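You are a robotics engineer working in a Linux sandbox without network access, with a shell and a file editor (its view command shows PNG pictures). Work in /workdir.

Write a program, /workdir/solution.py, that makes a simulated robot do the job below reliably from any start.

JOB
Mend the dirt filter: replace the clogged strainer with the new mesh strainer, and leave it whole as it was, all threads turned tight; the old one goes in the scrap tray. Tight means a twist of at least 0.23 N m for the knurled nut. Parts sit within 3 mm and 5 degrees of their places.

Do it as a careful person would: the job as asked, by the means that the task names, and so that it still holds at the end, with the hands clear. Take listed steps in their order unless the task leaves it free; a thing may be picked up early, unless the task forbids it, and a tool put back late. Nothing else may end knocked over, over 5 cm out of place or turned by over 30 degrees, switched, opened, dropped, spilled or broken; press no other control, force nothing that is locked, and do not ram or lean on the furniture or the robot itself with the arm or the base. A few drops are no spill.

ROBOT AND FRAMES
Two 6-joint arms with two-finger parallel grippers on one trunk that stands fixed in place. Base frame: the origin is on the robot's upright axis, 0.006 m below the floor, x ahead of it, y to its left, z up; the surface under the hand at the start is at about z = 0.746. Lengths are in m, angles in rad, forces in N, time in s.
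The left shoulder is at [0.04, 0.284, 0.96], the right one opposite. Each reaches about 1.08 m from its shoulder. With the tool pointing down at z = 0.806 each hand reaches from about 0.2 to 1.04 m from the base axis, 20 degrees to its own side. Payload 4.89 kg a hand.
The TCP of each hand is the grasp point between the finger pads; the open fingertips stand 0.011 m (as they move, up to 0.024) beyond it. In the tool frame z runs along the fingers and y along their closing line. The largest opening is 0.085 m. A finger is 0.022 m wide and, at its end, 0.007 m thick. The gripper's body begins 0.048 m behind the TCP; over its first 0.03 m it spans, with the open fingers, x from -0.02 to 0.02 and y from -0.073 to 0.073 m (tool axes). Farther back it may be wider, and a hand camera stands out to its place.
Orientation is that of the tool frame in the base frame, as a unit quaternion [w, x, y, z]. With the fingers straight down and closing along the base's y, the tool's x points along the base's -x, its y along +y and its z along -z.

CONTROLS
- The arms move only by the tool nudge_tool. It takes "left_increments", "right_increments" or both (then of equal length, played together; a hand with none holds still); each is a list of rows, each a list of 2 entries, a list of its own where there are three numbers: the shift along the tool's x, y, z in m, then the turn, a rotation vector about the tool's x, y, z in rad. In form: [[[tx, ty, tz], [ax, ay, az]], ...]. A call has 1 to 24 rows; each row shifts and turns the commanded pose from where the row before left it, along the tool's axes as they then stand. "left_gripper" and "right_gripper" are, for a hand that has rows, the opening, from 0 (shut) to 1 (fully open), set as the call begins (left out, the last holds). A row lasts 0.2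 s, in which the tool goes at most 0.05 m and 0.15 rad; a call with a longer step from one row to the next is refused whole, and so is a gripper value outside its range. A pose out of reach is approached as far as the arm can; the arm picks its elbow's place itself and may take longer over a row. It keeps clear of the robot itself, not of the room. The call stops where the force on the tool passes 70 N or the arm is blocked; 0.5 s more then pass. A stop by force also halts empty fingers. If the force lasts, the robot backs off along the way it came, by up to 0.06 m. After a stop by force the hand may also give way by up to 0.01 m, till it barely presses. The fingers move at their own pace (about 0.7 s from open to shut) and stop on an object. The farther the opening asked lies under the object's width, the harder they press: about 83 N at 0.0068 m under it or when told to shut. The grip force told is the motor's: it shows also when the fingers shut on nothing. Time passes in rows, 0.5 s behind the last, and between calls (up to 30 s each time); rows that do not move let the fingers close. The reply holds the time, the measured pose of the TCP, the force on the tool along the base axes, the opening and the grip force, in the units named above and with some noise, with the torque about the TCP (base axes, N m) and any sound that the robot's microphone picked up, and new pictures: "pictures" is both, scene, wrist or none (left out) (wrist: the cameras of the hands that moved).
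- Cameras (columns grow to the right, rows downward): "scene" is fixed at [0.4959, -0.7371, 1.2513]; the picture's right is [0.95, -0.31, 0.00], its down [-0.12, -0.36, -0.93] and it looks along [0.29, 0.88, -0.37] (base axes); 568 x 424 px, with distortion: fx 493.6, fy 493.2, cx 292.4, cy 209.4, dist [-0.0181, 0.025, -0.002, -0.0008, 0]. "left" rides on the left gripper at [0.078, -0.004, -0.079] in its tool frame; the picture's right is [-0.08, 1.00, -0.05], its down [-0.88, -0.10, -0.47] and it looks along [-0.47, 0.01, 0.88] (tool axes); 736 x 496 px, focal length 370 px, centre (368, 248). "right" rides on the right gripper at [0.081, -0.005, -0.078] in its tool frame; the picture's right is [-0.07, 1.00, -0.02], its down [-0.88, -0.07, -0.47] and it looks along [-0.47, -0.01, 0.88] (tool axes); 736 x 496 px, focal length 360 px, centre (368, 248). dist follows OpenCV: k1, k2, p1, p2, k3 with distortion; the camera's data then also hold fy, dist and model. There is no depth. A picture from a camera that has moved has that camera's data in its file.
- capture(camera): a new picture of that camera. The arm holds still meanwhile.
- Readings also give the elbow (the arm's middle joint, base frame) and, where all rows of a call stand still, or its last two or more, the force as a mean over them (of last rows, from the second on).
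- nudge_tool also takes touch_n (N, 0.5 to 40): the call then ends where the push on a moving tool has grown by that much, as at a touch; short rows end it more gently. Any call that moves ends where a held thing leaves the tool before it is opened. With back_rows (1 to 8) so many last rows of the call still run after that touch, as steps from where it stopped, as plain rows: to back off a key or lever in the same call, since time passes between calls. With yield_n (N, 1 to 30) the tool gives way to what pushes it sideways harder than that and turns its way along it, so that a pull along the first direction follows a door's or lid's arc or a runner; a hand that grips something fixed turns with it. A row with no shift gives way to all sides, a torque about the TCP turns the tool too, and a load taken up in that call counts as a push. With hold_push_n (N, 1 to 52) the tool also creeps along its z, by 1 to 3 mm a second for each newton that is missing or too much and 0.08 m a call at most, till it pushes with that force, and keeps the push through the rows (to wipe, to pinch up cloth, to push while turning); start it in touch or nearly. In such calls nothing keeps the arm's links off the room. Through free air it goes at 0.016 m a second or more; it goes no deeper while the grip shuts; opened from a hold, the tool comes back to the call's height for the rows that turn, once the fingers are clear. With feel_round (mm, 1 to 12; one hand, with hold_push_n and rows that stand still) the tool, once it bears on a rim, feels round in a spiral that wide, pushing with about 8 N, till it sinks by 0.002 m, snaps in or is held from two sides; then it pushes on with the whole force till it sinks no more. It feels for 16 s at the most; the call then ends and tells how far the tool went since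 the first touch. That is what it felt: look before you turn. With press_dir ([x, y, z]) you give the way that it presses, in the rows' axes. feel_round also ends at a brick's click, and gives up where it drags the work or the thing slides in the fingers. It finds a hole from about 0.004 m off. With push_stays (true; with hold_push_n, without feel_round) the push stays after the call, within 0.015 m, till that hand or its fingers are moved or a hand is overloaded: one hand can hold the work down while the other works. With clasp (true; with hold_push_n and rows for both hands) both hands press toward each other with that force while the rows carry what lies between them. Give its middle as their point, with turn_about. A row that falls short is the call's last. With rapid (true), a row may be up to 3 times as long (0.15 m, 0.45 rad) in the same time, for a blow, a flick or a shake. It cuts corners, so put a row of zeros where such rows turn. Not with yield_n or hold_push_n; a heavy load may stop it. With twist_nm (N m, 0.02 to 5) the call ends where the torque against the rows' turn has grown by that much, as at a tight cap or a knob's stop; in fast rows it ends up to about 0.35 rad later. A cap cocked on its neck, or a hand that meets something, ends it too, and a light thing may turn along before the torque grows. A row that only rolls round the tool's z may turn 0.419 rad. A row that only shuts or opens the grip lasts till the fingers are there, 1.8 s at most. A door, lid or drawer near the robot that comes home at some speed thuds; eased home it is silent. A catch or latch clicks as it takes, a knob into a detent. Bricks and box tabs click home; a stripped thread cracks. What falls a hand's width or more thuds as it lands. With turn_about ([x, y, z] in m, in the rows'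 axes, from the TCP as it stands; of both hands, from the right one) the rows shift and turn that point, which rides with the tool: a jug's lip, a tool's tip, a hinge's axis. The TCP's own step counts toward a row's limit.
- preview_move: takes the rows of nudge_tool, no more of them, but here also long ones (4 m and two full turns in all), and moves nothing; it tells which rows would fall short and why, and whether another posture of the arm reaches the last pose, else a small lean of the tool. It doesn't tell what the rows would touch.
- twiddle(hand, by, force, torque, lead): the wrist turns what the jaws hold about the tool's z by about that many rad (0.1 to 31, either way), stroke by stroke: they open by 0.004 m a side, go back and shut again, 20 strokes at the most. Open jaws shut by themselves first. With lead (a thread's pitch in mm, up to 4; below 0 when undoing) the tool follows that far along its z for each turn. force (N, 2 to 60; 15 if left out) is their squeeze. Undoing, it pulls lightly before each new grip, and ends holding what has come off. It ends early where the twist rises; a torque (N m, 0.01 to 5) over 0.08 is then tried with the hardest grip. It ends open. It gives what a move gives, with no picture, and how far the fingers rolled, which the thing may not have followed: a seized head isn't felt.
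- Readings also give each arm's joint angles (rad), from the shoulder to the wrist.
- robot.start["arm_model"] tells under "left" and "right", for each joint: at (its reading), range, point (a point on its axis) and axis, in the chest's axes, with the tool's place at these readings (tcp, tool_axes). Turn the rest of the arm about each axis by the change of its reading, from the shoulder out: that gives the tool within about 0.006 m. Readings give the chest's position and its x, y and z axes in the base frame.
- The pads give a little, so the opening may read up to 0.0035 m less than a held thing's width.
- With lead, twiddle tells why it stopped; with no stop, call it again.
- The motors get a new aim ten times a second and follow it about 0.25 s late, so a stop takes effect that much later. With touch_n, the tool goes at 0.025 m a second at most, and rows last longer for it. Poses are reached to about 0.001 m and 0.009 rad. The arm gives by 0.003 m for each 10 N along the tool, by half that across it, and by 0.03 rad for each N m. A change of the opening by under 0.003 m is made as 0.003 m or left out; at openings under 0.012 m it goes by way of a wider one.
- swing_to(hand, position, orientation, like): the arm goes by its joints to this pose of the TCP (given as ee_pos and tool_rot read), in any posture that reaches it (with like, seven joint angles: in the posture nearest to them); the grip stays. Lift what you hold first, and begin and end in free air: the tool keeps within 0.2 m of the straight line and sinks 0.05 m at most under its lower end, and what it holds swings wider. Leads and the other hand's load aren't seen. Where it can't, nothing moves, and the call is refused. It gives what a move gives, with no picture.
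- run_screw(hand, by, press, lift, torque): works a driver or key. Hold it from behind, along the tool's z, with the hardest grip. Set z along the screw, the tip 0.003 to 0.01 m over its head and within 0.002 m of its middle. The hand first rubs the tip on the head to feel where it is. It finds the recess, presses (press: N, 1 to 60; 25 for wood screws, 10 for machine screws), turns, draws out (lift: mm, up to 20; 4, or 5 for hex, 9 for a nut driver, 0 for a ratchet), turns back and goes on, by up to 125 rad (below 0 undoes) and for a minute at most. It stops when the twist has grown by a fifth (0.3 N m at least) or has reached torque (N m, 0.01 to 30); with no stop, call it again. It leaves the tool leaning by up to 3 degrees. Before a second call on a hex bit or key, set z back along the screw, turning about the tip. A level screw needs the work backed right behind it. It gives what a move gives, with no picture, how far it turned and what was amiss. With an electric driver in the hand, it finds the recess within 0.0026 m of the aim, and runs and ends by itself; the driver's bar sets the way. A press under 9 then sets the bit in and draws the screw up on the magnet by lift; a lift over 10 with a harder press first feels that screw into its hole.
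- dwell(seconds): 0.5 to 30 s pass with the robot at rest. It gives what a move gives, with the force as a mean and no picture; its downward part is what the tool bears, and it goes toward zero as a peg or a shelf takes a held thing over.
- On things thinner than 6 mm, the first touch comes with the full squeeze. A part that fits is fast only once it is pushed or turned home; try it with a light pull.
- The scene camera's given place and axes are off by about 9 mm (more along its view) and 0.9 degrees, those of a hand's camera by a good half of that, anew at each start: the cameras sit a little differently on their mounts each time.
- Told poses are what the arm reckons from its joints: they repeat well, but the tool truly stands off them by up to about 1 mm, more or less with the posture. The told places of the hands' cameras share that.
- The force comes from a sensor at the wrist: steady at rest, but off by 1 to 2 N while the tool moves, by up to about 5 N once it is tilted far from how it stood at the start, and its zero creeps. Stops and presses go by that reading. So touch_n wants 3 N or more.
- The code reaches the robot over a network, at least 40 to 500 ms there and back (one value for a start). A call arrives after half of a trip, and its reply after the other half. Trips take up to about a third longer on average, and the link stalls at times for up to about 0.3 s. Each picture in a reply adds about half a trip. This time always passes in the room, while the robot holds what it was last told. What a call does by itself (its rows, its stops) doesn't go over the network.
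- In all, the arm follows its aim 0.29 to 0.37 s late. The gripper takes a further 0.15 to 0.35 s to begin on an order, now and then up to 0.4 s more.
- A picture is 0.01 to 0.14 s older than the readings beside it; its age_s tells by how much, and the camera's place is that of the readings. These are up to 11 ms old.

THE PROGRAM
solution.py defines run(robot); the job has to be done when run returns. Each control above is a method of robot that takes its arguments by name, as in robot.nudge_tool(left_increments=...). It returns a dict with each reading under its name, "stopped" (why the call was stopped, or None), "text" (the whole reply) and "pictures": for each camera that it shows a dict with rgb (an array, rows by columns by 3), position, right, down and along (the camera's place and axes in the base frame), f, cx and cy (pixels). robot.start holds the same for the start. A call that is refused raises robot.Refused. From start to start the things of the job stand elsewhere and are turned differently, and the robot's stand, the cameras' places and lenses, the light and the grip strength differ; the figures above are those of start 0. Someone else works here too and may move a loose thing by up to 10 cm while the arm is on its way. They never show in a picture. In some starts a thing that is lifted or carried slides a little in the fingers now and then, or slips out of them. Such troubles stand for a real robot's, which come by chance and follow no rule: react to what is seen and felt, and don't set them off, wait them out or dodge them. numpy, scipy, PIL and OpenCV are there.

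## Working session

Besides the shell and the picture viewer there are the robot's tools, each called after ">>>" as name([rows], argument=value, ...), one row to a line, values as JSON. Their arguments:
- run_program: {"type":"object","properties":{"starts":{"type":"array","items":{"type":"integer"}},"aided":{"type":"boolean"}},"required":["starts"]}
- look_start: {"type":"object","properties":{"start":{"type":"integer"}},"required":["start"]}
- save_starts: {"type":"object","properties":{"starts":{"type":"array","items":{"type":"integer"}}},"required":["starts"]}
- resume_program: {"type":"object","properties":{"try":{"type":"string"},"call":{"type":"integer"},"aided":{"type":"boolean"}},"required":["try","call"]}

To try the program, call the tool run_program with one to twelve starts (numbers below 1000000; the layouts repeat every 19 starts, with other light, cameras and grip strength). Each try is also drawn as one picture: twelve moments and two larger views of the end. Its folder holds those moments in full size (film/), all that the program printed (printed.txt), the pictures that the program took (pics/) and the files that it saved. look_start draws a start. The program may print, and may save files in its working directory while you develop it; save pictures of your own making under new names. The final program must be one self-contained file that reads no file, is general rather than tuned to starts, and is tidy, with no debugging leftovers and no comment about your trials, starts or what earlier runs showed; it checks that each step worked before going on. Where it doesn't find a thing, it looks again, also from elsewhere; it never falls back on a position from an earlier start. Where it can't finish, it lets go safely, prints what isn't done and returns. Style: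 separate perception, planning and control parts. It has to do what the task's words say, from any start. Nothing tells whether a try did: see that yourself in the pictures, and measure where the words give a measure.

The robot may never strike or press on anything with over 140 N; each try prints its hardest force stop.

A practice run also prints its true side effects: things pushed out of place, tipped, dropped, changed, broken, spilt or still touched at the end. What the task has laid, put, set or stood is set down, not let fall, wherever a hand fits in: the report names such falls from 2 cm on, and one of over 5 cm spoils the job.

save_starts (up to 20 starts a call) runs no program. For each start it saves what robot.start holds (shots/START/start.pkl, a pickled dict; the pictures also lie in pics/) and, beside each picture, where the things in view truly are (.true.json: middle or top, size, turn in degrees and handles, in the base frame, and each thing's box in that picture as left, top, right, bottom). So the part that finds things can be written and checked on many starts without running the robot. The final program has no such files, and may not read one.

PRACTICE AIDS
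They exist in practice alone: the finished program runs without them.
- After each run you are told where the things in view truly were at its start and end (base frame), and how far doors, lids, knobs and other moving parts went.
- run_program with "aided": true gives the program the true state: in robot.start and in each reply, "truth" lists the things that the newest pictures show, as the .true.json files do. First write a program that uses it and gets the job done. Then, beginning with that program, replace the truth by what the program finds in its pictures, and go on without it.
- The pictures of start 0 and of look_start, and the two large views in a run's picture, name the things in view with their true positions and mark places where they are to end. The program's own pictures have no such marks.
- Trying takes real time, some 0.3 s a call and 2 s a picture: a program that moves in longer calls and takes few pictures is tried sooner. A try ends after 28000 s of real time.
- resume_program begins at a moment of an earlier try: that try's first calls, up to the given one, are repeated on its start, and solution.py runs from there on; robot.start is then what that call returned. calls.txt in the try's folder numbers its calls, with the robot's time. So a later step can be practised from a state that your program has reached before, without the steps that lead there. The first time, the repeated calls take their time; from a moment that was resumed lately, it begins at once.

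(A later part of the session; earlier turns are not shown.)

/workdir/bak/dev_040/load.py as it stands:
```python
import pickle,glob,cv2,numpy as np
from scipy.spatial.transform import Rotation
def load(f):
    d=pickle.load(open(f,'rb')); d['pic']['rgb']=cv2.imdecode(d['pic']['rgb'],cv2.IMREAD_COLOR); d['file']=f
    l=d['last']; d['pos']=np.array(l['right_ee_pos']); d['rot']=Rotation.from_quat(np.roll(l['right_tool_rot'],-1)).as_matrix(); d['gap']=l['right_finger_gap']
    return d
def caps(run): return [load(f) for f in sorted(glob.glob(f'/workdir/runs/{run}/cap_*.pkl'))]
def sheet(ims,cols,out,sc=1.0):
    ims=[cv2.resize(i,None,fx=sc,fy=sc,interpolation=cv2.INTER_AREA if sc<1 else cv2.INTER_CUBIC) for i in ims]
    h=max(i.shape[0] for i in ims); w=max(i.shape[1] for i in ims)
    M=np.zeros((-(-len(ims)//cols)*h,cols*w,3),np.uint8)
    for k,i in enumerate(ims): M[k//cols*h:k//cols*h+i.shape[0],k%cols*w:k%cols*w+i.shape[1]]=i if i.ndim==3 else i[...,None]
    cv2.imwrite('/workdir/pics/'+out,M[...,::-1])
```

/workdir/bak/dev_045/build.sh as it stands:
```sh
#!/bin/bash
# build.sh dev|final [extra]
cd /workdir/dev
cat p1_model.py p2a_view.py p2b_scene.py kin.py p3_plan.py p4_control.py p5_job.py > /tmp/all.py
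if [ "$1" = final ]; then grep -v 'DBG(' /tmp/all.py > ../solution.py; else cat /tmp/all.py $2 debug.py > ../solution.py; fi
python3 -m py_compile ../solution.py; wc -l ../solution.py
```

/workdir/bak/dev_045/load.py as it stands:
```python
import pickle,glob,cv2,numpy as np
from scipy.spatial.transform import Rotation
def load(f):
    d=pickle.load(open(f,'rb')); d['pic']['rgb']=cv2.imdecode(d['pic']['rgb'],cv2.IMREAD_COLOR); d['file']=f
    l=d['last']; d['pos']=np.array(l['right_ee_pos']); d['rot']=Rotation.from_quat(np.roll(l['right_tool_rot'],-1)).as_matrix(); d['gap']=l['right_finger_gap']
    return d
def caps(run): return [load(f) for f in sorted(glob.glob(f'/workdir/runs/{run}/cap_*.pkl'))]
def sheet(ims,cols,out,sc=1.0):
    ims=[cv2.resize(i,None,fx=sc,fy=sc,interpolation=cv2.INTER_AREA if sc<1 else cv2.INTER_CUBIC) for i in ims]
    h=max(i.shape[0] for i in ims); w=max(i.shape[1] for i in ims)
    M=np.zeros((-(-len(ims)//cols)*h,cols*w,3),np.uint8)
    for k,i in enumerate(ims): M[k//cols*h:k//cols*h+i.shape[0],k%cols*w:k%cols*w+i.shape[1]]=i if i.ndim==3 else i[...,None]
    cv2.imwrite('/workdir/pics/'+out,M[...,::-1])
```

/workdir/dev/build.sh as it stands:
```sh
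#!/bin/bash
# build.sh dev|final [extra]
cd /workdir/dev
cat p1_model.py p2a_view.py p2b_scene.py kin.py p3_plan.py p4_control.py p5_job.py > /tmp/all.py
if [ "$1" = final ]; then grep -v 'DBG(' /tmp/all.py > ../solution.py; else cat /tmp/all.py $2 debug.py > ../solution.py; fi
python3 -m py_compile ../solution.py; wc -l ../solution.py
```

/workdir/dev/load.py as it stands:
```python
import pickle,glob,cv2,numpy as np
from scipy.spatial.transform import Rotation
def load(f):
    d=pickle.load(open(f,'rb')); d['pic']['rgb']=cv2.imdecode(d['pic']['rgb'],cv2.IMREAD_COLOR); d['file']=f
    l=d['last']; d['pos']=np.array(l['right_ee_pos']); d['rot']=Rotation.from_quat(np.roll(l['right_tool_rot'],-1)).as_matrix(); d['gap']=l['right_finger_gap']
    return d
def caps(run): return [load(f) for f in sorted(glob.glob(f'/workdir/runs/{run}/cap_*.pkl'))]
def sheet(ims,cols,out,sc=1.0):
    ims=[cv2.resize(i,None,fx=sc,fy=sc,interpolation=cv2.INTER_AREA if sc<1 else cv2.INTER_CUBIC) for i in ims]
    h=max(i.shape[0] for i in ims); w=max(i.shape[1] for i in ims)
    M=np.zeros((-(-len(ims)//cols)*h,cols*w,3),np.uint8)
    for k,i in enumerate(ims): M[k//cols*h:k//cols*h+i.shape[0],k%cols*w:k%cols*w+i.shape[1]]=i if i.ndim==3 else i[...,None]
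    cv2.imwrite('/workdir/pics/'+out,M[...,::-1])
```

```bash
cd /workdir/dev; sed -n 860,1390p ../solution.py
```

```text
    def load(self):
        """Points round the held part, in the tool's axes."""
        return hull_points(self.shape(self.held), self.hold) if self.held else np.zeros((0, 3))

    def part_block(self, name, place):
        shape, upright = self.shape(name), abs(place.axis[2])
        half = [shape.half * np.hypot(*place.axis[:2]), shape.radius * (1 - upright)]
        return Block(at_height(place.middle, self.floor), np.arctan2(place.axis[1], place.axis[0]), np.array(half),
                     place.middle[2] + shape.depth(-place.axis) - self.floor, shape.radius * upright)

    def blocks(self, without=None):
        """Everything that stands on the table, as blocks."""
        s = self.scale
        blocks = [self.plate, self.plate.piece((0, 0), (0.078 * s, 0.016 * s), 0.042 * s),
                  self.plate.piece((0, 0), (0.058 * s, 0.021 * s), 0.046 * s),
                  self.plate.piece((0, 0), (0, 0), 0.052 * s, 0.033 * s),
                  self.plate.piece((0, 0), (0, 0), ROD_TOP * s, 0.004 * s)]
        places = {**{name: self.seat(name) for name in self.stack}, **self.loose}
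        blocks += [self.part_block(name, place) for name, place in places.items() if name != without]
        if self.tray:
            long, wide = self.tray.half
            blocks.append(self.tray.piece((0, 0), self.tray.half, TRAY_FLOOR))
            for side in (-1, 1):
                blocks.append(self.tray.piece((side * (long - 0.002), 0), (0.004, wide), TRAY_RIM + 0.002))
                blocks.append(self.tray.piece((0, side * (wide - 0.002)), (long, 0.004), TRAY_RIM + 0.002))
        if self.leaflet:
            deep, wide = self.leaflet.half
            for share in np.arange(12) / 12:
                back = 0.7 * deep * share
                blocks.append(self.leaflet.piece((back, 0), (deep - back, wide), (share + 1 / 12) * LEAFLET[2]))
        return blocks

    def support(self, point, without=None):
        """The height of what is under a point."""
        return self.floor + max([b.height for b in self.blocks(without) if b.away(point) < 0], default=0.0)

    def over_table(self, points):
        """Which points are within the outline of all the table that has been seen."""
        outline = cv2.convexHull(np.argwhere(self.table.T).astype(np.int32))
        return self.grid.read(cv2.fillConvexPoly(np.zeros(self.table.shape, np.uint8), outline, 1), points) > 0

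    def is_empty(self, points, without=None):
        return ~np.any([(b.away(points) < 0) & (points[..., 2] < self.floor + b.height)
                        for b in self.blocks(without)], 0)

    def unhidden(self, views, point, without=None):
        """The views with whatever stands between the camera and this point masked out."""
        blocks = [block for block in self.blocks(without) if block.height > 0.012]
        nearer = [point + 0.002 * unit(at_height(view.eye - point, 0)) for view in views]
        return [view.without(*[block.hull() for block in blocks if 0 < block.away(near) < block.away(point)])
                for view, near in zip(views, nearer)]

    def survey(self, views):
        """Note the bare table, the leaflet and the tray where the views show them."""
        self.vacant = self.grid.bare(views)
        self.table = self.table | self.vacant
        self.leaflet = find_leaflet(views, self.grid) or self.leaflet
        if not self.tray:
            taken = np.any([block.away(self.grid.points) < 0.012 for block in self.blocks("old strainer")], 0)
            self.tray = find_tray(views, self.grid, taken)

    def gone(self, view):
        """The things in whose place this view shows the bare table."""
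        bare = self.grid.points[self.grid.bare([view])]
        gone = [name for name, place in self.loose.items()
                if (self.part_block(name, place).away(bare) < -0.007).sum() > 3 + 12 * (abs(place.axis[2]) < 0.9)]
        return gone + ["tray"] * bool(self.tray and (self.tray.away(bare) < -0.015).sum() > 9)

    def find_on_rod(self, name, views):
        """The part on the rod, at its seat or above it."""
        sightings = []
        for form in self.forms(name):
            shape, seat = self.shape(name, form), self.seat(name, form)
            top = seat.middle + shape.half * UP
            rod = [Block(top, 0.0, np.zeros(2), self.rod_top - top[2], 0.0042).hull()] * int(self.rod_top > top[2])
            seen = [view.without(*rod, below=self.floor + SEAT_RIM * self.scale) for view in views]
            lifts = np.arange(-0.002, self.rod_top + 0.02 - top[2], 0.0005)
            place, sure = best_fit(shape, seen, [seat], np.outer(lifts, UP), (X, Y, UP))
            sightings.append(Sighting(place, sure * (np.linalg.norm((place.middle - top)[:2]) < 0.003), form))
        return surest(sightings)

    def find_apart(self, views, near):
        """The bowl standing near a point with the ring off its middle."""
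        ring, bowl = self.shape("ring"), self.shape("bowl", "bowl")
        heights = self.floor + np.array([2 * bowl.half + ring.half, bowl.half])
        top, top_sure = find_shifted(ring, views, Place(at_height(near, heights[0]), UP), 0.035)
        views = [view.without(hull_points(ring, top)) for view in self.unhidden(views, top.middle, "bowl")]
        place, sure = find_shifted(bowl, views, Place(at_height(top.middle, heights[1]), UP), 0.03)
        apart = min(sure, top_sure) > AS_EXPECTED and level_distance(top.middle, place.middle) > 0.0015
        return Sighting(place, max(sure, top_sure) * apart, "bowl", top)

    def find(self, name, views, region):
        """Search the views for a loose part, among the points that region accepts."""
        def allowed(points):
            return self.is_empty(points, name) & region(points)

        def standing(shape, seen, spot):
            return find_shifted(shape, seen, Place(at_height(spot, self.floor + shape.half), UP))

        def resting(shape, seen, spot):
            return find_fallen(shape, seen, spot, self.support(spot, name))

        best, usual = Sighting(), self.shape(name)
        heights = np.arange(min(usual.half, usual.radius), ROD_TOP + 0.02, 0.007)
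        for search, levels, count in ((standing, [usual.half], 4), (resting, heights, 3), (find_fallen, heights, 2)):
            for spot in colour_spots(usual, views, self.grid, levels, allowed, count):
                seen = self.unhidden(views, spot, name)
                best = surest([best] + [Sighting(*search(self.shape(name, form), seen, spot), form)
                                        for form in self.forms(name)])
                if best.sure > CERTAIN and (usual.reversible or search is not standing):
                    return best
        return best


# ======================================================================================
# Planning
# ======================================================================================

class Kinematics:
    """Reach and wrist roll of one arm, from the link lengths in its model."""

    ROLL_LIMIT = 2.95

    def __init__(self, start, side):
        model = start["arm_model"][side]
        origin, axes = np.array(start["chest position"]), np.array(start["chest axes"])
        joints = origin + np.array(model["point"]) @ axes
        tcp = origin + np.array(model["tcp"]) @ axes
        along = np.array(model["tool_axes"][2]) @ axes
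        across = np.array(model["axis"][1]) @ axes
        self.base = joints[0]
        self.span = sum(np.linalg.norm(np.cross(joints[b] - joints[a], across))
                        for a, b in ((1, 3), (3, 4)))
        self.hand = (tcp - joints[5]) @ along
        wrist = tcp - self.hand * along
        self.neck = np.linalg.norm(wrist - joints[5])
        self.offset = (wrist - self.base) @ across

    def heading(self, point):
        """Heading of the arm's plane with the wrist over this point."""
        x, y = point[:2] - self.base[:2]
        return np.arctan2(y, x) - np.arcsin(np.clip(self.offset / np.hypot(x, y), -1, 1))

    def posture(self, pos, along):
        """The tool's axes at zero roll, the wrist's place and the place of the forearm's end."""
        wrist = pos - self.hand * along
        across = level(self.heading(wrist) + np.pi / 2)
        out = unit(np.cross(along, across))
        neutral = np.column_stack([-out, np.cross(out, along), along])
        return neutral, wrist, wrist - self.offset * across - self.neck * out

    def roll(self, pos, rot):
        local = self.posture(pos, rot[:, 2])[0].T @ rot[:, 0]
        return np.arctan2(local[1], local[0])

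    def slack(self, pos, rot):
        """How much farther the arm could stretch."""
        return self.span - np.linalg.norm(self.posture(pos, rot[:, 2])[2] - self.base)

    def reaches(self, pos, rot, spare=0.008):
        return spare < self.slack(pos, rot) < 0.55 and abs(self.roll(pos, rot)) < self.ROLL_LIMIT

    def between(self, start, goal, count):
        """Poses along a straight line that roll the wrist the way its joint allows."""
        rolls = self.roll(*start), self.roll(*goal)
        poses = []
        for t in np.linspace(0, 1, count + 1):
            pos = (1 - t) * start[0] + t * goal[0]
            along = unit((1 - t) * start[1][:, 2] + t * goal[1][:, 2])
            poses.append((pos, self.posture(pos, along)[0] @ turn(UP * np.interp(t, (0, 1), rolls))))
        return poses

    def steps(self, start, goal, step):
        """Such poses, at most step metres apart and turning by no more than a row may."""
        count = max(1, int(np.ceil(np.linalg.norm(goal[0] - start[0]) / step)),
                    int(abs(self.roll(*goal) - self.roll(*start)) / 0.2))
        while count < 300:
            poses = self.between(start, goal, count)
            if max(np.linalg.norm(rotvec(a[1].T @ b[1])) for a, b in zip(poses, poses[1:])) < 0.13:
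                return poses
            count += 1 + count // 8
        raise Trouble("the wrist cannot turn that way")


def hand_spheres(gap):
    """The hand as spheres (x, y, z, radius) in the tool's axes."""
    tip, inner = fingertip(gap), gap / 2
    finger = np.array([(0.007, inner + 0.004, tip - 0.004, 0.004), (0.002, inner + 0.008, tip - 0.009, 0.006),
                       (0.004, inner + 0.009, tip - 0.023, 0.009), (0.005, inner + 0.016, tip - 0.05, 0.016),
                       (0.003, 0.04 + gap / 5, -0.052, 0.018), (0, 0.02, -0.078, 0.027)])
    body = [(0, 0, -0.11, 0.042), (0, 0, -0.155, 0.045), (0, 0, -0.2, 0.048), (0, 0, -0.25, 0.06),
            (0.087, 0, -0.09, 0.035), (0.055, 0, -0.11, 0.02), (-0.05, 0, -0.11, 0.027)]
    return np.vstack([finger * [x, y, 1, 1] for x, y in product((-1, 1), repeat=2)] + [body])


def carrying(hold, place, like):
    """The tool pose, turned as little as may be from like, that brings a held part to a place."""
    rot = Rotation.align_vectors([place.axis], [like @ hold.axis])[0].as_matrix() @ like
    return place.middle - rot @ hold.middle, rot


@dataclass(frozen=True)
class Grasp:
    """A tool pose, the width that the jaws meet there, their opening on the way, and the part's place."""

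    pos: np.ndarray
    rot: np.ndarray
    width: float
    gap: float
    place: Place

    @property
    def hold(self):
        return self.place.in_tool(self.pos, self.rot)

    def is_like(self, other):
        return np.linalg.norm(self.pos - other.pos) < 0.015 and np.linalg.norm(rotvec(self.rot.T @ other.rot)) < 0.3


class Planner:
    """Chooses poses, spots and ways for one arm among the things on the table."""

    YAWS = sorted(np.radians(np.arange(-180, 180, 15)), key=abs)
    LEANS = np.linspace(-1.05, 0.6, 12)
    # How high above a part's foot the pads bear on it, and the fingertips end.
    GRIPS = {"nut": (0.01, 0.0035), "ring": (0.008, 0.003), "bowl": (0.068, 0.055), "insert": (0.017, 0.0115)}
    INSERT_DISC = 0.0075, 0.001

    def __init__(self, kin, world):
        self.kin, self.world = kin, world
        self.yaw = kin.heading(world.foot)
        self.failed = []

    def spheres(self, pos, rot, *gaps):
        """Middles and radii of the spheres that make up wrist and hand, at any of these openings."""
        hand = np.vstack([hand_spheres(gap) for gap in gaps])
        _, wrist, forearm = self.kin.posture(pos, rot[:, 2])
        neck = forearm + self.kin.offset * level(self.kin.heading(wrist) + np.pi / 2)
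        return np.vstack([pos + hand[:, :3] @ rot.T, neck, forearm]), np.append(hand[:, 3], [0.065, 0.065])

    def clearance(self, pos, rot, gap, blocks):
        """The least room between hand and things. The fingertips may come close to flat ground."""
        centres, radii = self.spheres(pos, rot, gap)
        heights, tips = centres[:, 2] - self.world.floor, radii < 0.01

        def above(height):
            room = heights - radii - height
            return np.where(tips & (room > 0.001), room + 0.02, room)

        return min([above(0).min()] + [
            np.maximum(np.hypot(np.maximum(b.away(centres), 0), np.maximum(heights - b.height, 0)) - radii,
                       above(b.height) if b.height < 0.012 else -1).min() for b in blocks])

    def route(self, start, goal, gaps):
        """Poses from one to another, over whatever is in the way. A load is kept low."""
        blocks, load, laden = self.world.blocks(), self.world.load(), bool(self.world.held)
        count = 1 + int(np.linalg.norm((goal[0] - start[0])[:2]) / (0.02 if laden else 0.035)
                        + abs(self.kin.roll(*goal) - self.kin.roll(*start)) / 0.28
                        + np.linalg.norm(goal[1][:, 2] - start[1][:, 2]) / 0.14)
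        poses, heights = self.kin.between(start, goal, count), []
        for pos, rot in poses:
            centres, radii = self.spheres(pos, rot, *gaps)
            centres, radii = np.vstack([centres, pos + load @ rot.T]), np.append(radii, np.zeros(len(load)))
            under = np.full(len(radii), 0.0 if laden else 0.1)
            for block in blocks:
                under = np.where(block.away(centres) < radii + 0.027, np.maximum(under, block.height), under)
            rise = (self.world.floor + under + 0.012 + 1.2 * radii - centres[:, 2]).max()
            heights.append(pos[2] + (rise if laden else max(rise, 0)))
        heights = np.minimum(np.maximum.accumulate(heights), np.maximum.accumulate(heights[::-1])[::-1])
        way = [(at_height(start[0], max(heights[0], start[0][2])), start[1])]
        for (a, a_rot), (b, b_rot), low, high in zip(poses, poses[1:], heights, heights[1:]):
            if high > max(low, way[-1][0][2]) + 0.02:
                way.append((at_height(a, high - 0.005), a_rot))
            if low > high + 0.02:
                way.append((at_height(b, low - 0.005), b_rot))
            way.append((at_height(b, high), b_rot))
        return [pose if self.kin.reaches(*pose, 0.002) else within_reach(self.kin, *pose) for pose in way]

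    def outlook(self, target, height, yaw=0.0, back=0.0):
        """A pose in reach whose camera sees the target, from about this high and this far back."""
        yaw = self.yaw + yaw
        pos = at_height(target - back * level(yaw), self.world.floor + height)
        return within_reach(self.kin, pos, pointing_down(yaw))

    def grasp_at(self, name, place, rot, spare=0.018):
        """The grasp of a part with the tool turned so, the fingertips clear of what the part rests on."""
        shape, scale, along = self.world.shape(name), self.world.scale, rot[:, 2]
        width = shape.width
        if name == "insert" and -along @ place.axis < 0.99:
            width, (pads, tips) = 2 * shape.radius, np.multiply(self.INSERT_DISC, scale)
        elif name in self.GRIPS:
            pads, tips = np.multiply(self.GRIPS[name], scale)
        else:  # A strainer is held so that the palm stays clear of the rod.
            tips = (ROD_TOP - SEAT[name]) * scale - PALM + 0.005 - fingertip(width)
            pads = tips + 0.008
        contact = pads - shape.half
        if shape.half > shape.radius and along @ place.axis > 0.1:
            contact = 0.015 - shape.half
        end = place.middle + contact * place.axis + (pads - tips) * along
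        short = place.middle[2] - shape.depth(place.axis) + 0.002 - (end[2] - 0.011 * abs(rot[2, 0]))
        pos = end - fingertip(width) * along + max(short, 0) * UP
        return Grasp(pos, rot, width, min(width + spare, JAW_MAX), place)

    def grasps(self, name, place, leans=(0.0,)):
        """Grasps of a loose part that are clear and in reach, the roomiest and straightest first.

        Those that have failed are left out while there are others.
        """
        shape, blocks = self.world.shape(name), self.world.blocks(without=name)
        if abs(place.axis[2]) > 0.995:
            places, yaws = [place], [self.yaw + yaw for yaw in self.YAWS]
        else:
            places = [place] + [Place(place.middle, -place.axis)] * shape.reversible
            askew = [yaw for yaw in self.YAWS if abs(np.sin(yaw)) * np.hypot(*place.axis[:2]) < 0.27]
            yaws = np.arctan2(place.axis[1], place.axis[0]) + np.array(askew)
        rated = []
        for way_up, lean, yaw, spare in product(places, leans, yaws, (0.018, 0.008)):
            grasp = self.grasp_at(name, way_up, pointing_down(yaw, lean), spare)
            skew = abs(grasp.rot[:, 1] @ place.axis)
            if skew < 15 * spare and all(self.kin.reaches(grasp.pos + lift * UP, grasp.rot) for lift in (0, 0.11)):
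                room = self.clearance(grasp.pos, grasp.rot, grasp.gap, blocks)
                cost = 0.02 * abs(lean) + 0.1 * skew - 0.002 * np.cos(yaw - self.yaw) - 0.4 * spare - min(room, 0.012)
                if room > 0.0005:
                    rated.append((cost, grasp))
        grasps = [grasp for _, grasp in sorted(rated, key=lambda pair: pair[0])]
        return [grasp for grasp in grasps if not any(map(grasp.is_like, self.failed))] or grasps

    def resting_lean(self, name, hold):
        """The hand's lean that stands a held part up, or else lays it down, and the part's tilt then."""
        shape, leans = self.world.shape(name), np.linspace(self.LEANS[0], self.LEANS[-1], 331)
        tilts = np.arccos(-np.column_stack([np.sin(leans), np.cos(leans)]) @ unit(hold.axis[::2]) * (1 - 1e-12))
        best = np.abs(tilts - (0 if tilts.min() < shape.steady else shape.lying)).argmin()
        return leans[best], tilts[best]

    def righting_grasps(self, name, place):
        """Grasps of a loose part with the tilt that each can leave it at, the most upright first."""
        rated = [(grasp, *self.resting_lean(name, grasp.hold)) for grasp in self.grasps(name, place, self.LEANS)]
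        rated.sort(key=lambda item: round(item[2] + abs(item[0].hold.axis[1]) + 0.3 * max(abs(item[1]) - 0.8, 0), 1))
        return [(grasp, tilt) for grasp, _, tilt in rated]

    def resting_poses(self, name, hold, spot, rot):
        """Clear poses in reach, turned from rot about the upright, that rest the held part on a spot."""
        shape, blocks = self.world.shape(name), self.world.blocks(without=name)
        gap = 2 * shape.radius + 0.018
        for yaw in self.YAWS:
            turned = turn(UP * yaw) @ rot
            pos = spot + shape.depth(turned @ hold.axis) * UP - turned @ hold.middle
            tips = pos[2] + fingertip(shape.width) * turned[2, 2] - 0.011 * abs(turned[2, 0])
            pos = pos + max(spot[2] + 0.002 - tips, 0) * UP
            if (all(self.kin.reaches(pos + lift * UP, turned, 0.012) for lift in (0, 0.11))
                    and self.clearance(pos, turned, gap, blocks) > 0.005):
                yield pos, turned

    def free_spots(self, name, near):
        """Spots on the table with room round them, close to a point and well within reach, the best first."""
        world, cells = self.world, self.world.grid.points
        room = np.min([block.away(cells) for block in world.blocks(without=name)], 0) - world.shape(name).radius
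        edge = world.grid.inset(ndimage.binary_fill_holes(world.table | (room < 0.02)))
        stretch = np.linalg.norm((cells - self.kin.base)[..., :2], axis=-1) - self.kin.span
        cost = (np.linalg.norm((cells - near)[..., :2], axis=-1) + 3 * np.maximum(0.06 - room, 0)
                + np.maximum(0.15 - edge, 0) + 1.5 * np.maximum(stretch + 0.02, 0)
                + np.maximum(0.04 - world.grid.inset(world.vacant), 0))
        cost[(room < 0.035) | (edge < 0.06) | ~world.table] = np.inf
        for _ in range(25):
            best = np.unravel_index(cost.argmin(), cost.shape)
            if np.isfinite(cost[best]):
                yield cells[best]
                cost[np.linalg.norm(cells - cells[best], axis=-1) < 0.05] = np.inf

    def parking_pose(self, name, hold, pos, rot):
        """A pose near this one that stands the held part on the table, or lays it ready to be stood up; or None."""
        lean, tilt = self.resting_lean(name, hold)
        rot = pointing_down(np.arctan2(-rot[0, 1], rot[1, 1]), lean)
        for spot in self.free_spots(name, pos):
            for pose in self.resting_poses(name, hold, spot, rot):
                if tilt < 1 or any(later < 1 for _, later in self.righting_grasps(name, hold.from_tool(*pose))):
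                    return pose
        return None

    def tray_pose(self, name, hold, pos, rot):
        """A pose that stands the held part in the tray, or else lays it there; or None."""
        tray, lean = self.world.tray, self.resting_lean(name, hold)[0]
        rot = pointing_down(np.arctan2(-rot[0, 1], rot[1, 1]), lean)
        spots = tray.foot + TRAY_FLOOR * UP + np.outer([0, 0.012], unit(at_height(self.kin.base - tray.foot, 0)))
        return next((pose for spot in spots for pose in self.resting_poses(name, hold, spot, rot)), None)


def within_reach(kin, pos, rot):
    """The pose, or one drawn back toward the arm's base and leaning out, that the arm can take."""
    for _ in range(60):
        outward = unit(at_height(pos - kin.base, 0))
        if kin.slack(pos, rot) < 0.015:
            pos = pos - 0.01 * outward
            if rot[2, 2] < -0.9:
                rot = turn(0.025 * np.cross(outward, UP)) @ rot
        elif np.linalg.norm((pos - kin.base)[:2]) < 0.36:
            pos = pos + 0.01 * outward
        elif abs(kin.roll(pos, rot)) > kin.ROLL_LIMIT - 0.05:
            rot = rot @ turn(-0.1 * np.sign(kin.roll(pos, rot)) * UP)
    return pos, rot


# ======================================================================================
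# Control
# ======================================================================================

class Slipped(Trouble):
    """The held part has left the fingers."""


class OutOfReach(Trouble):
    """The arm fell short of a pose."""


class Arm:
    """Moves one arm to absolute poses, keeping track of the pose it was last told."""

    GIVE, PLAY = 0.0003, 0.0012
    TURN_GIVE, TURN_PLAY = 0.03, 0.008
    ROW_TIME = 0.2
    STILL = (np.zeros(3), np.zeros(3))

    def __init__(self, robot, side):
        self.robot, self.side = robot, side
        self.kin = Kinematics(robot.start, side)
        self._read(robot.start)
        self.aim, self.aim_rot = self.pos, self.rot

    def _read(self, reply):
        def get(name):
            return reply.get(f"{self.side}_{name}")

        self.pos = np.array(get("ee_pos"), float)
        self.rot = Rotation.from_quat(np.roll(get("tool_rot"), -1)).as_matrix()
        self.force = np.array(get("mean force") or get("force"), float)
        self.torque = np.array(get("torque"), float)
        self.gap, self.squeeze = get("finger_gap"), get("grip_force")

    def _send(self, rows, gap=None, **options):
        """Play rows of (shift, turn). Tells whether a touch or twist ended them early."""
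        options[f"{self.side}_increments"] = [[shift.tolist(), spin.tolist()] for shift, spin in rows]
        if gap is not None:
            options[f"{self.side}_gripper"] = float(np.clip(gap / JAW_MAX, 0, 1))
        reply = self.robot.nudge_tool(**options)
        self._read(reply)
        for shift, spin in rows:
            self.aim = self.aim + self.aim_rot @ shift
            self.aim_rot = self.aim_rot @ turn(spin)
        stopped = reply["stopped"] or ""
        short = "out of reach" in reply["text"]
        if short or "now the measured one" in stopped:
            self.aim, self.aim_rot = self.pos, self.rot
        elif stopped:
            way = unit(self.aim_rot @ rows[-1][0])
            self.aim = self.aim + way * ((self.pos - self.aim) @ way)
        self._bound_aim()
        if "left the tool" in stopped:
            raise Slipped("the part slipped out of the fingers")
        if "passed its limit" in stopped or "blocked" in stopped:
            raise Trouble(f"the {self.side} arm ran into something")
        if short:
            raise OutOfReach(f"the {self.side} arm did not get to its aim")
        return bool(stopped)

    def _bound_aim(self):
        """Keep the reckoned aim within the joints' play of where the hand would be without load."""
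        pos, rot = self.pos - self.GIVE * self.force, turn(-self.TURN_GIVE * self.torque) @ self.rot
        self.aim = pos + np.clip(self.aim - pos, -self.PLAY, self.PLAY)
        self.aim_rot = turn(np.clip(rotvec(self.aim_rot @ rot.T), -self.TURN_PLAY, self.TURN_PLAY)) @ rot

    def follow(self, poses, step=0.04, gap=None, **options):
        """Pass through poses, by at most step metres a row. Tells whether a touch or twist ended the move."""
        way = [(self.aim, self.aim_rot)]
        for pose in poses:
            way += self.kin.steps(way[-1], pose, step)[1:]
        for first in range(1, len(way), 24):
            part = [(self.aim, self.aim_rot)] + way[first:first + 24]
            rows = [(a_rot.T @ (b - a), rotvec(a_rot.T @ b_rot)) for (a, a_rot), (b, b_rot) in zip(part, part[1:])]
            if self._send(rows, gap, **options):
                return True
        return False

    def move(self, pos, rot=None, **options):
        return self.follow([(pos, self.aim_rot if rot is None else rot)], **options)

    def travel(self, way, step, gap=None):
        """Rise to the first pose of a way, and only then set the jaws and go on."""
        if way[0][0][2] > self.aim[2] + 0.001:
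            self.move(*way[0], step=step)
        self.follow(way[1:], step, gap)

    def to_height(self, z, **options):
        return self.move(at_height(self.aim, z), **options)

    def move_exactly(self, pos, rot, step=0.02):
        """Go to a pose and work off what the joints' friction leaves sideways."""
        self.move(pos, rot, step=step)
        for _ in range(3):
            miss = at_height(pos - self.pos, 0)
            if np.linalg.norm(miss) < 0.0005:
                break
            self.move(self.aim + 0.6 * miss)

    def screw(self, centre, angle, pitch, rate=0.125, **options):
        """Turn clockwise round an upright axis, sinking with a thread. Tells whether a twist ended the turn."""
        angles = np.linspace(0, angle, int(np.ceil(abs(angle) / rate)) + 1)[1:]
        return self.follow([(centre + turn(-UP * a) @ (self.aim - centre) - UP * pitch * a / (2 * np.pi),
                             turn(-UP * a) @ self.aim_rot) for a in angles], **options)

    def roll_to(self, roll):
        """Roll the wrist alone."""
        angle = roll - self.roll_now()
        count = int(abs(angle) / 0.4) + 1
        self._send([(np.zeros(3), UP * angle / count)] * count)

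    def feel_height(self, guess):
        """Lower the fingertips on to a surface at about this height. Gives its true height."""
        self.to_height(guess + fingertip(self.gap) + 0.014)
        if not self.to_height(guess + fingertip(self.gap) - 0.014, step=0.0012, touch_n=4):
            raise Trouble("the fingers felt nothing where the pictures show a surface")
        return self.pos[2] - fingertip(self.gap)

    def feel_down(self, force, width):
        """Bear down and feel round in a spiral till the load sinks."""
        self._send([self.STILL] * 3, hold_push_n=force, feel_round=width, press_dir=(-self.aim_rot[2]).tolist())

    def view(self, mount, **known):
        self.rest()
        picture = self.robot.capture(camera=self.side)["pictures"][self.side]
        return View(picture, mount, self.pos, self.rot, self.gap, **known)
```

```bash
cd /workdir/dev; sed -i 's/def tray_pose(self, name, hold, pos, rot):/def tray_pose(self, name, hold, _pos, rot):/' p3_plan.py; ./build.sh final; python3 lint.py | head -5; sed -n 1390,1425p ../solution.py; grep -n "def pick_up" -A 48 ../solution.py; grep -c DBG ../solution.py; cp ../solution.py /workdir/bak/final_046.py
```

```text
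2051 ../solution.py
long function visible_edges 44
unused def run
unused arg tray_pose _pos
undefined set()
['# Shapes', '# Heights on the filter above the table, at nominal size.', '# Perception', '# Planning', "    # How high above a part's foot the pads bear on it, and the fingertips end.", '        else:  # A strainer is held so that the palm stays clear of the rod.', '# Control', '# The job']

    def roll_now(self):
        return self.kin.roll(self.aim, self.aim_rot)

    def jaws(self, gap):
        self._send([self.STILL], gap)

    def rest(self, seconds=0.4):
        """Stand still for a steady reading."""
        self._send([self.STILL] * round(seconds / self.ROW_TIME))


# ======================================================================================
# The job
# ======================================================================================

BUILD = ("new strainer", "insert", "bowl", "ring", "nut")
PITCH, THREAD = 0.0015, 0.007
STROKE = 2.8
TIGHT_AIM, TIGHT_ENOUGH = 0.55, 0.4
TRIES = 8


class Lost(Trouble):
    """A thing is nowhere to be seen, or cannot be got at."""


class Eyes:
    """Takes the hand camera to where it sees things, and keeps the world up to date."""

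    LOOKOUTS = (0.55, -0.08), (0.68, -0.02), (0.6, -0.2), (0.5, 0.05), (0.72, -0.15), (0.55, 0.2), (0.6, -0.4)

    def __init__(self, robot, arm, other):
        self.arm, self.mount = arm, Mount()
        views = [View(robot.start["pictures"][a.side], Mount(), a.pos, a.rot, a.gap) for a in (arm, other)]
        other.move(other.kin.base + [0.36, 0.16, 0.2], pointing_down(0.5))
1672:    def pick_up(self, name, grasp):
1673-        """Grip a loose part, watching on the way down that it is still there, and the way up that it seemed."""
1674-        arm, world, shape = self.arm, self.world, self.world.shape(name)
1675-        self.planner.failed.append(grasp)
1676-        self.eyes.go_over(grasp.pos + 0.05 * UP, grasp.rot, grasp.gap)
1677-        for above in (0.045, 0, 0):
1678-            views = world.unhidden([self.eyes.view()], grasp.place.middle, name)
1679-            place, sure = find_shifted(shape, views, grasp.place)
1680-            grasp = replace(grasp, pos=grasp.pos + place.middle - grasp.place.middle, place=place)
1681-            if sure < AS_EXPECTED or arm.move(grasp.pos + above * UP, grasp.rot, step=0.005, touch_n=5):
1682-                self.eyes.search(name, world.loose[name].middle)
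1683-                raise Trouble(f"the {name} was not as it had been seen")
1684-            world.loose[name] = place
1685-        flipped, surer = find_shifted(shape, views, Place(place.middle, -place.axis))
1686-        if abs(place.axis[2]) > 0.99 and not shape.reversible and surer > sure + 0.08:
1687-            world.loose[name] = flipped
1688-            raise Trouble(f"the {name} stands the other way up")
1689-        self.close_on(name, grasp)
1690-        self.planner.failed.clear()
1691-
1692-    def let_go(self):
1693-        self.arm.jaws(self.arm.gap + 0.006)
1694-        self.arm.jaws(self.arm.gap + 0.01)
1695-        self.world.held = None
1696-
1697-    def set_down(self, choose_pose):
1698-        """Carry the held part to the pose that a planner's method chooses, lower it till it rests and let go."""
1699-        arm, world, name = self.arm, self.world, self.world.held
1700-        for leeway in (0.006, 0.009, 0.014):
1701-            pose = choose_pose(name, world.hold, arm.aim, arm.aim_rot)
1702-            if pose is None:
1703-                break
1704-            goal = world.hold.from_tool(*pose)
1705-            self.eyes.go_over(*pose)
1706-            if not world.gone(self.check_hold()) or leeway > 0.01:
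1707-                pos, rot = carrying(world.hold, goal, pose[1])
1708-                arm.move(at_height(pos, max(arm.aim[2], pos[2] + 0.008)), rot)
1709-                if not arm.move(pos + 0.006 * UP, step=0.005, touch_n=4):
1710-                    arm.to_height(world.floor, step=0.002, touch_n=4)
1711-                if arm.pos[2] < pos[2] + leeway:
1712-                    world.loose[name] = Place(at_height(self.load_place().middle, goal.middle[2]), goal.axis)
1713-                    self.let_go()
1714-                    arm.to_height(arm.aim[2] + 0.03, step=0.015)
1715-                    return
1716-            self.eyes.check_table()
1717-        raise Trouble(f"there is no room to set the {name} down")
1718-
1719-    def park(self):
1720-        self.set_down(self.planner.parking_pose)
0
```

>>> run_program(starts=[88,89,90,91,92,93,94,95,96,97])

```text
start 88: the program ran to its end; ended at 1404 s after 622 calls; force stops 0; side effects: none; picture: runs/046_start88/film.png
truly, at the start (base frame, m): mesh strainer middle [0.605, -0.018, 0.77], turned 11.0 degrees; filter bowl middle [0.539, -0.054, 0.825], turned -92.0 degrees; magnet ring middle [0.539, -0.054, 0.873], turned -92.0 degrees; knurled nut middle [0.539, -0.054, 0.889], turned -31.0 degrees; scrap tray top [0.533, 0.192, 0.744], turned -84.0 degrees; scrap tray middle [0.533, 0.192, 0.755], turned -84.0 degrees
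truly, at the end (base frame, m): mesh strainer middle [0.539, -0.055, 0.813], turned 11.0 degrees; filter bowl middle [0.539, -0.055, 0.825], turned -94.0 degrees; magnet ring middle [0.539, -0.054, 0.873], turned -94.0 degrees; knurled nut middle [0.539, -0.054, 0.888], turned -154.0 degrees; clogged strainer middle [0.532, 0.188, 0.774], turned -92.0 degrees; scrap tray top [0.533, 0.192, 0.744], turned -84.0 degrees
Trouble: the part slipped out of the fingers.
Trouble: the nut was not as it had been seen.
The nut is on its seat and bore 0.58 N m.
The filter is mended.

start 89: the program ran to its end; ended at 1109 s after 548 calls; force stops 0; side effects: none; picture: runs/046_start89/film.png
truly, at the start (base frame, m): mesh strainer middle [0.764, -0.142, 0.772], turned 107.0 degrees; filter bowl middle [0.703, -0.085, 0.827], turned -100.0 degrees; magnet ring middle [0.703, -0.085, 0.875], turned -100.0 degrees; knurled nut middle [0.703, -0.085, 0.89], turned -77.0 degrees; scrap tray top [0.748, 0.127, 0.747], turned -85.0 degrees; scrap tray middle [0.748, 0.127, 0.759], turned -85.0 degrees
truly, at the end (base frame, m): filter bowl middle [0.704, -0.085, 0.827], turned -101.0 degrees; magnet ring middle [0.704, -0.085, 0.875], turned -101.0 degrees; knurled nut middle [0.703, -0.085, 0.889], turned -92.0 degrees; clogged strainer middle [0.75, 0.125, 0.776], turned -100.0 degrees; scrap tray top [0.748, 0.127, 0.747], turned -85.0 degrees
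Trouble: the part slipped out of the fingers.
The nut is on its seat and bore 0.64 N m.
The filter is mended.

start 90: the program ran to its end; ended at 1024 s after 530 calls; force stops 0; side effects: none; picture: runs/046_start90/film.png
truly, at the start (base frame, m): mesh strainer middle [0.863, -0.138, 0.763], turned -125.0 degrees; filter bowl middle [0.728, -0.09, 0.816], turned -97.0 degrees; magnet ring middle [0.728, -0.09, 0.862], turned -97.0 degrees; knurled nut middle [0.728, -0.09, 0.877], turned -82.0 degrees; scrap tray top [0.771, 0.152, 0.739], turned -90.0 degrees; scrap tray middle [0.771, 0.152, 0.751], turned -90.0 degrees
truly, at the end (base frame, m): filter bowl middle [0.728, -0.09, 0.816], turned -100.0 degrees; magnet ring middle [0.728, -0.09, 0.862], turned -100.0 degrees; knurled nut middle [0.728, -0.09, 0.876], turned 88.0 degrees; clogged strainer middle [0.771, 0.153, 0.768], turned -97.0 degrees; scrap tray top [0.771, 0.152, 0.739], turned -90.0 degrees
The nut is on its seat and bore 0.56 N m.
The filter is mended.

start 91: the program ran to its end; ended at 973 s after 515 calls; force stops 0; side effects: none; picture: runs/046_start91/film.png
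truly, at the start (base frame, m): mesh strainer middle [0.818, -0.099, 0.776], turned 114.0 degrees; filter bowl middle [0.688, -0.132, 0.834], turned -82.0 degrees; magnet ring middle [0.688, -0.132, 0.885], turned -82.0 degrees; knurled nut middle [0.688, -0.132, 0.901], turned -82.0 degrees; scrap tray top [0.644, 0.074, 0.749], turned -71.0 degrees; scrap tray middle [0.644, 0.074, 0.76], turned -71.0 degrees
truly, at the end (base frame, m): mesh strainer middle [0.689, -0.131, 0.822], turned 114.0 degrees; filter bowl middle [0.688, -0.131, 0.834], turned -85.0 degrees; magnet ring middle [0.688, -0.131, 0.885], turned -84.0 degrees; knurled nut middle [0.688, -0.132, 0.901], turned 161.0 degrees; clogged strainer middle [0.645, 0.073, 0.78], turned -83.0 degrees; scrap tray top [0.644, 0.074, 0.749], turned -71.0 degrees; scrap tray middle [0.644, 0.074, 0.76], turned -71.0 degrees
The nut is on its seat and bore 0.58 N m.
The filter is mended.

start 92: the program ran to its end; ended at 1009 s after 539 calls; force stops 0; side effects: none; picture: runs/046_start92/film.png
truly, at the start (base frame, m): mesh strainer middle [0.546, -0.2, 0.777], turned -53.0 degrees; filter bowl middle [0.66, 0.037, 0.833], turned -77.0 degrees; magnet ring middle [0.66, 0.037, 0.881], turned -77.0 degrees; knurled nut middle [0.66, 0.037, 0.896], turned -77.0 degrees; scrap tray top [0.602, 0.277, 0.752], turned -71.0 degrees; scrap tray middle [0.602, 0.277, 0.763], turned -71.0 degrees
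truly, at the end (base frame, m): filter bowl middle [0.66, 0.037, 0.833], turned -77.0 degrees; magnet ring middle [0.66, 0.037, 0.881], turned -77.0 degrees; knurled nut middle [0.66, 0.037, 0.896], turned -162.0 degrees; clogged strainer middle [0.599, 0.276, 0.781], turned -77.0 degrees; scrap tray top [0.602, 0.277, 0.752], turned -71.0 degrees
The nut is on its seat and bore 0.57 N m.
The filter is mended.

start 93: the program ran to its end; ended at 1113 s after 609 calls; force stops 0; side effects: none; picture: runs/046_start93/film.png
truly, at the start (base frame, m): mesh strainer middle [0.535, -0.091, 0.77], turned 75.0 degrees; filter bowl middle [0.665, -0.118, 0.827], turned -96.0 degrees; magnet ring middle [0.665, -0.118, 0.876], turned -96.0 degrees; knurled nut middle [0.665, -0.118, 0.891], turned -96.0 degrees; scrap tray top [0.697, 0.092, 0.744], turned -112.0 degrees; scrap tray middle [0.697, 0.092, 0.754], turned -112.0 degrees
truly, at the end (base frame, m): mesh strainer middle [0.665, -0.118, 0.815], turned 76.0 degrees; filter bowl middle [0.665, -0.119, 0.827], turned -96.0 degrees; magnet ring middle [0.665, -0.119, 0.876], turned -96.0 degrees; knurled nut middle [0.665, -0.118, 0.891], turned 148.0 degrees; clogged strainer middle [0.698, 0.089, 0.774], turned -91.0 degrees; scrap tray top [0.697, 0.092, 0.744], turned -112.0 degrees
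Trouble: the part slipped out of the fingers.
The nut is on its seat and bore 0.64 N m.
The filter is mended.

start 94: the program ran to its end; ended at 1089 s after 548 calls; force stops 0; side effects: none; picture: runs/046_start94/film.png
truly, at the start (base frame, m): mesh strainer middle [0.9, -0.186, 0.774], turned 71.0 degrees; filter bowl middle [0.842, -0.059, 0.833], turned -100.0 degrees; magnet ring middle [0.842, -0.059, 0.884], turned -100.0 degrees; knurled nut middle [0.842, -0.059, 0.9], turned 151.0 degrees; scrap tray top [0.863, 0.177, 0.746], turned -109.0 degrees
truly, at the end (base frame, m): mesh strainer middle [0.842, -0.059, 0.82], turned 71.0 degrees; filter bowl middle [0.842, -0.06, 0.833], turned -100.0 degrees; magnet ring middle [0.842, -0.06, 0.884], turned -100.0 degrees; knurled nut middle [0.842, -0.059, 0.899], turned 79.0 degrees; clogged strainer middle [0.862, 0.176, 0.778], turned -85.0 degrees; scrap tray top [0.863, 0.177, 0.746], turned -109.0 degrees
The nut is on its seat and bore 0.65 N m.
The filter is mended.

start 95: the program ran to its end; ended at 957 s after 522 calls; force stops 0; side effects: none; picture: runs/046_start95/film.png
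truly, at the start (base frame, m): mesh strainer middle [0.69, -0.218, 0.778], turned 155.0 degrees; filter bowl middle [0.774, 0.0, 0.837], turned -81.0 degrees; magnet ring middle [0.774, 0.0, 0.89], turned -81.0 degrees; knurled nut middle [0.774, 0.0, 0.906], turned -81.0 degrees; scrap tray top [0.757, 0.212, 0.75], turned -71.0 degrees; scrap tray middle [0.757, 0.212, 0.761], turned -71.0 degrees
truly, at the end (base frame, m): mesh strainer middle [0.774, 0.001, 0.825], turned 155.0 degrees; filter bowl middle [0.774, 0.001, 0.837], turned -80.0 degrees; magnet ring middle [0.774, 0.001, 0.89], turned -80.0 degrees; knurled nut middle [0.774, 0.0, 0.906], turned 105.0 degrees; clogged strainer middle [0.758, 0.21, 0.782], turned -81.0 degrees; scrap tray top [0.757, 0.212, 0.75], turned -71.0 degrees
The nut is on its seat and bore 0.59 N m.
The filter is mended.

start 96: the program ran to its end; ended at 1196 s after 583 calls; force stops 0; side effects: none; picture: runs/046_start96/film.png
truly, at the start (base frame, m): mesh strainer middle [0.626, -0.214, 0.77], turned -94.0 degrees; filter bowl middle [0.794, -0.01, 0.826], turned -96.0 degrees; magnet ring middle [0.794, -0.01, 0.875], turned -96.0 degrees; knurled nut middle [0.794, -0.01, 0.891], turned -96.0 degrees; scrap tray top [0.833, 0.204, 0.743], turned -82.0 degrees
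truly, at the end (base frame, m): mesh strainer middle [0.793, -0.01, 0.814], turned -93.0 degrees; filter bowl middle [0.794, -0.01, 0.826], turned -95.0 degrees; magnet ring middle [0.794, -0.01, 0.875], turned -95.0 degrees; knurled nut middle [0.794, -0.01, 0.891], turned 41.0 degrees; clogged strainer middle [0.833, 0.203, 0.774], turned -96.0 degrees; scrap tray top [0.833, 0.204, 0.743], turned -82.0 degrees
The nut is on its seat and bore 0.55 N m.
The filter is mended.

start 97: the program ran to its end; ended at 916 s after 513 calls; force stops 0; side effects: none; picture: runs/046_start97/film.png
truly, at the start (base frame, m): mesh strainer middle [0.515, -0.237, 0.782], turned -13.0 degrees; filter bowl middle [0.633, -0.093, 0.841], turned -95.0 degrees; magnet ring middle [0.633, -0.093, 0.893], turned -95.0 degrees; knurled nut middle [0.633, -0.093, 0.909], turned -95.0 degrees; scrap tray top [0.628, 0.135, 0.754], turned -92.0 degrees
truly, at the end (base frame, m): mesh strainer middle [0.633, -0.092, 0.828], turned -18.0 degrees; filter bowl middle [0.634, -0.093, 0.841], turned -94.0 degrees; magnet ring middle [0.633, -0.093, 0.893], turned -94.0 degrees; knurled nut middle [0.633, -0.093, 0.909], turned 35.0 degrees; clogged strainer middle [0.626, 0.137, 0.786], turned -94.0 degrees; scrap tray top [0.628, 0.135, 0.754], turned -92.0 degrees
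The nut is on its seat and bore 0.69 N m.
The filter is mended.
```

```bash
cd /workdir; cat dev/pv.py; for s in 88 89 93; do echo == $s; grep -n -i "left the tool\|thud" runs/046_start$s/calls.txt | cut -c1-400; ls runs/046_start$s/pics | wc -l; done; ls runs/046_start89; head -5 runs/046_start89/calls.txt | cut -c1-300
```

```text
import sys,glob,json,cv2,numpy as np
from load import sheet
r=sys.argv[1]; fs=sorted(glob.glob(f'/workdir/runs/{r}/pics/*_right.png'),key=lambda f:int(f.split('/')[-1].split('_')[0]))
if len(sys.argv)==2:
    for i,f in enumerate(fs):
        j=json.load(open(f[:-3]+'json')); print(i,f.split('/')[-1][:-10],np.round(j['position'],3),end=' | ')
else:
    sheet([cv2.imread(fs[int(i)])[...,::-1] for i in sys.argv[2:]],3,'a.png',0.65)
== 88
244
== 89
188
== 93
202
calls.txt
film
film.png
pics
printed.txt
solution.py
1 3.5 s nudge_tool
2 5.4 s nudge_tool
3 6.7 s nudge_tool
4 6.9 s capture
5 9.3 s nudge_tool
```

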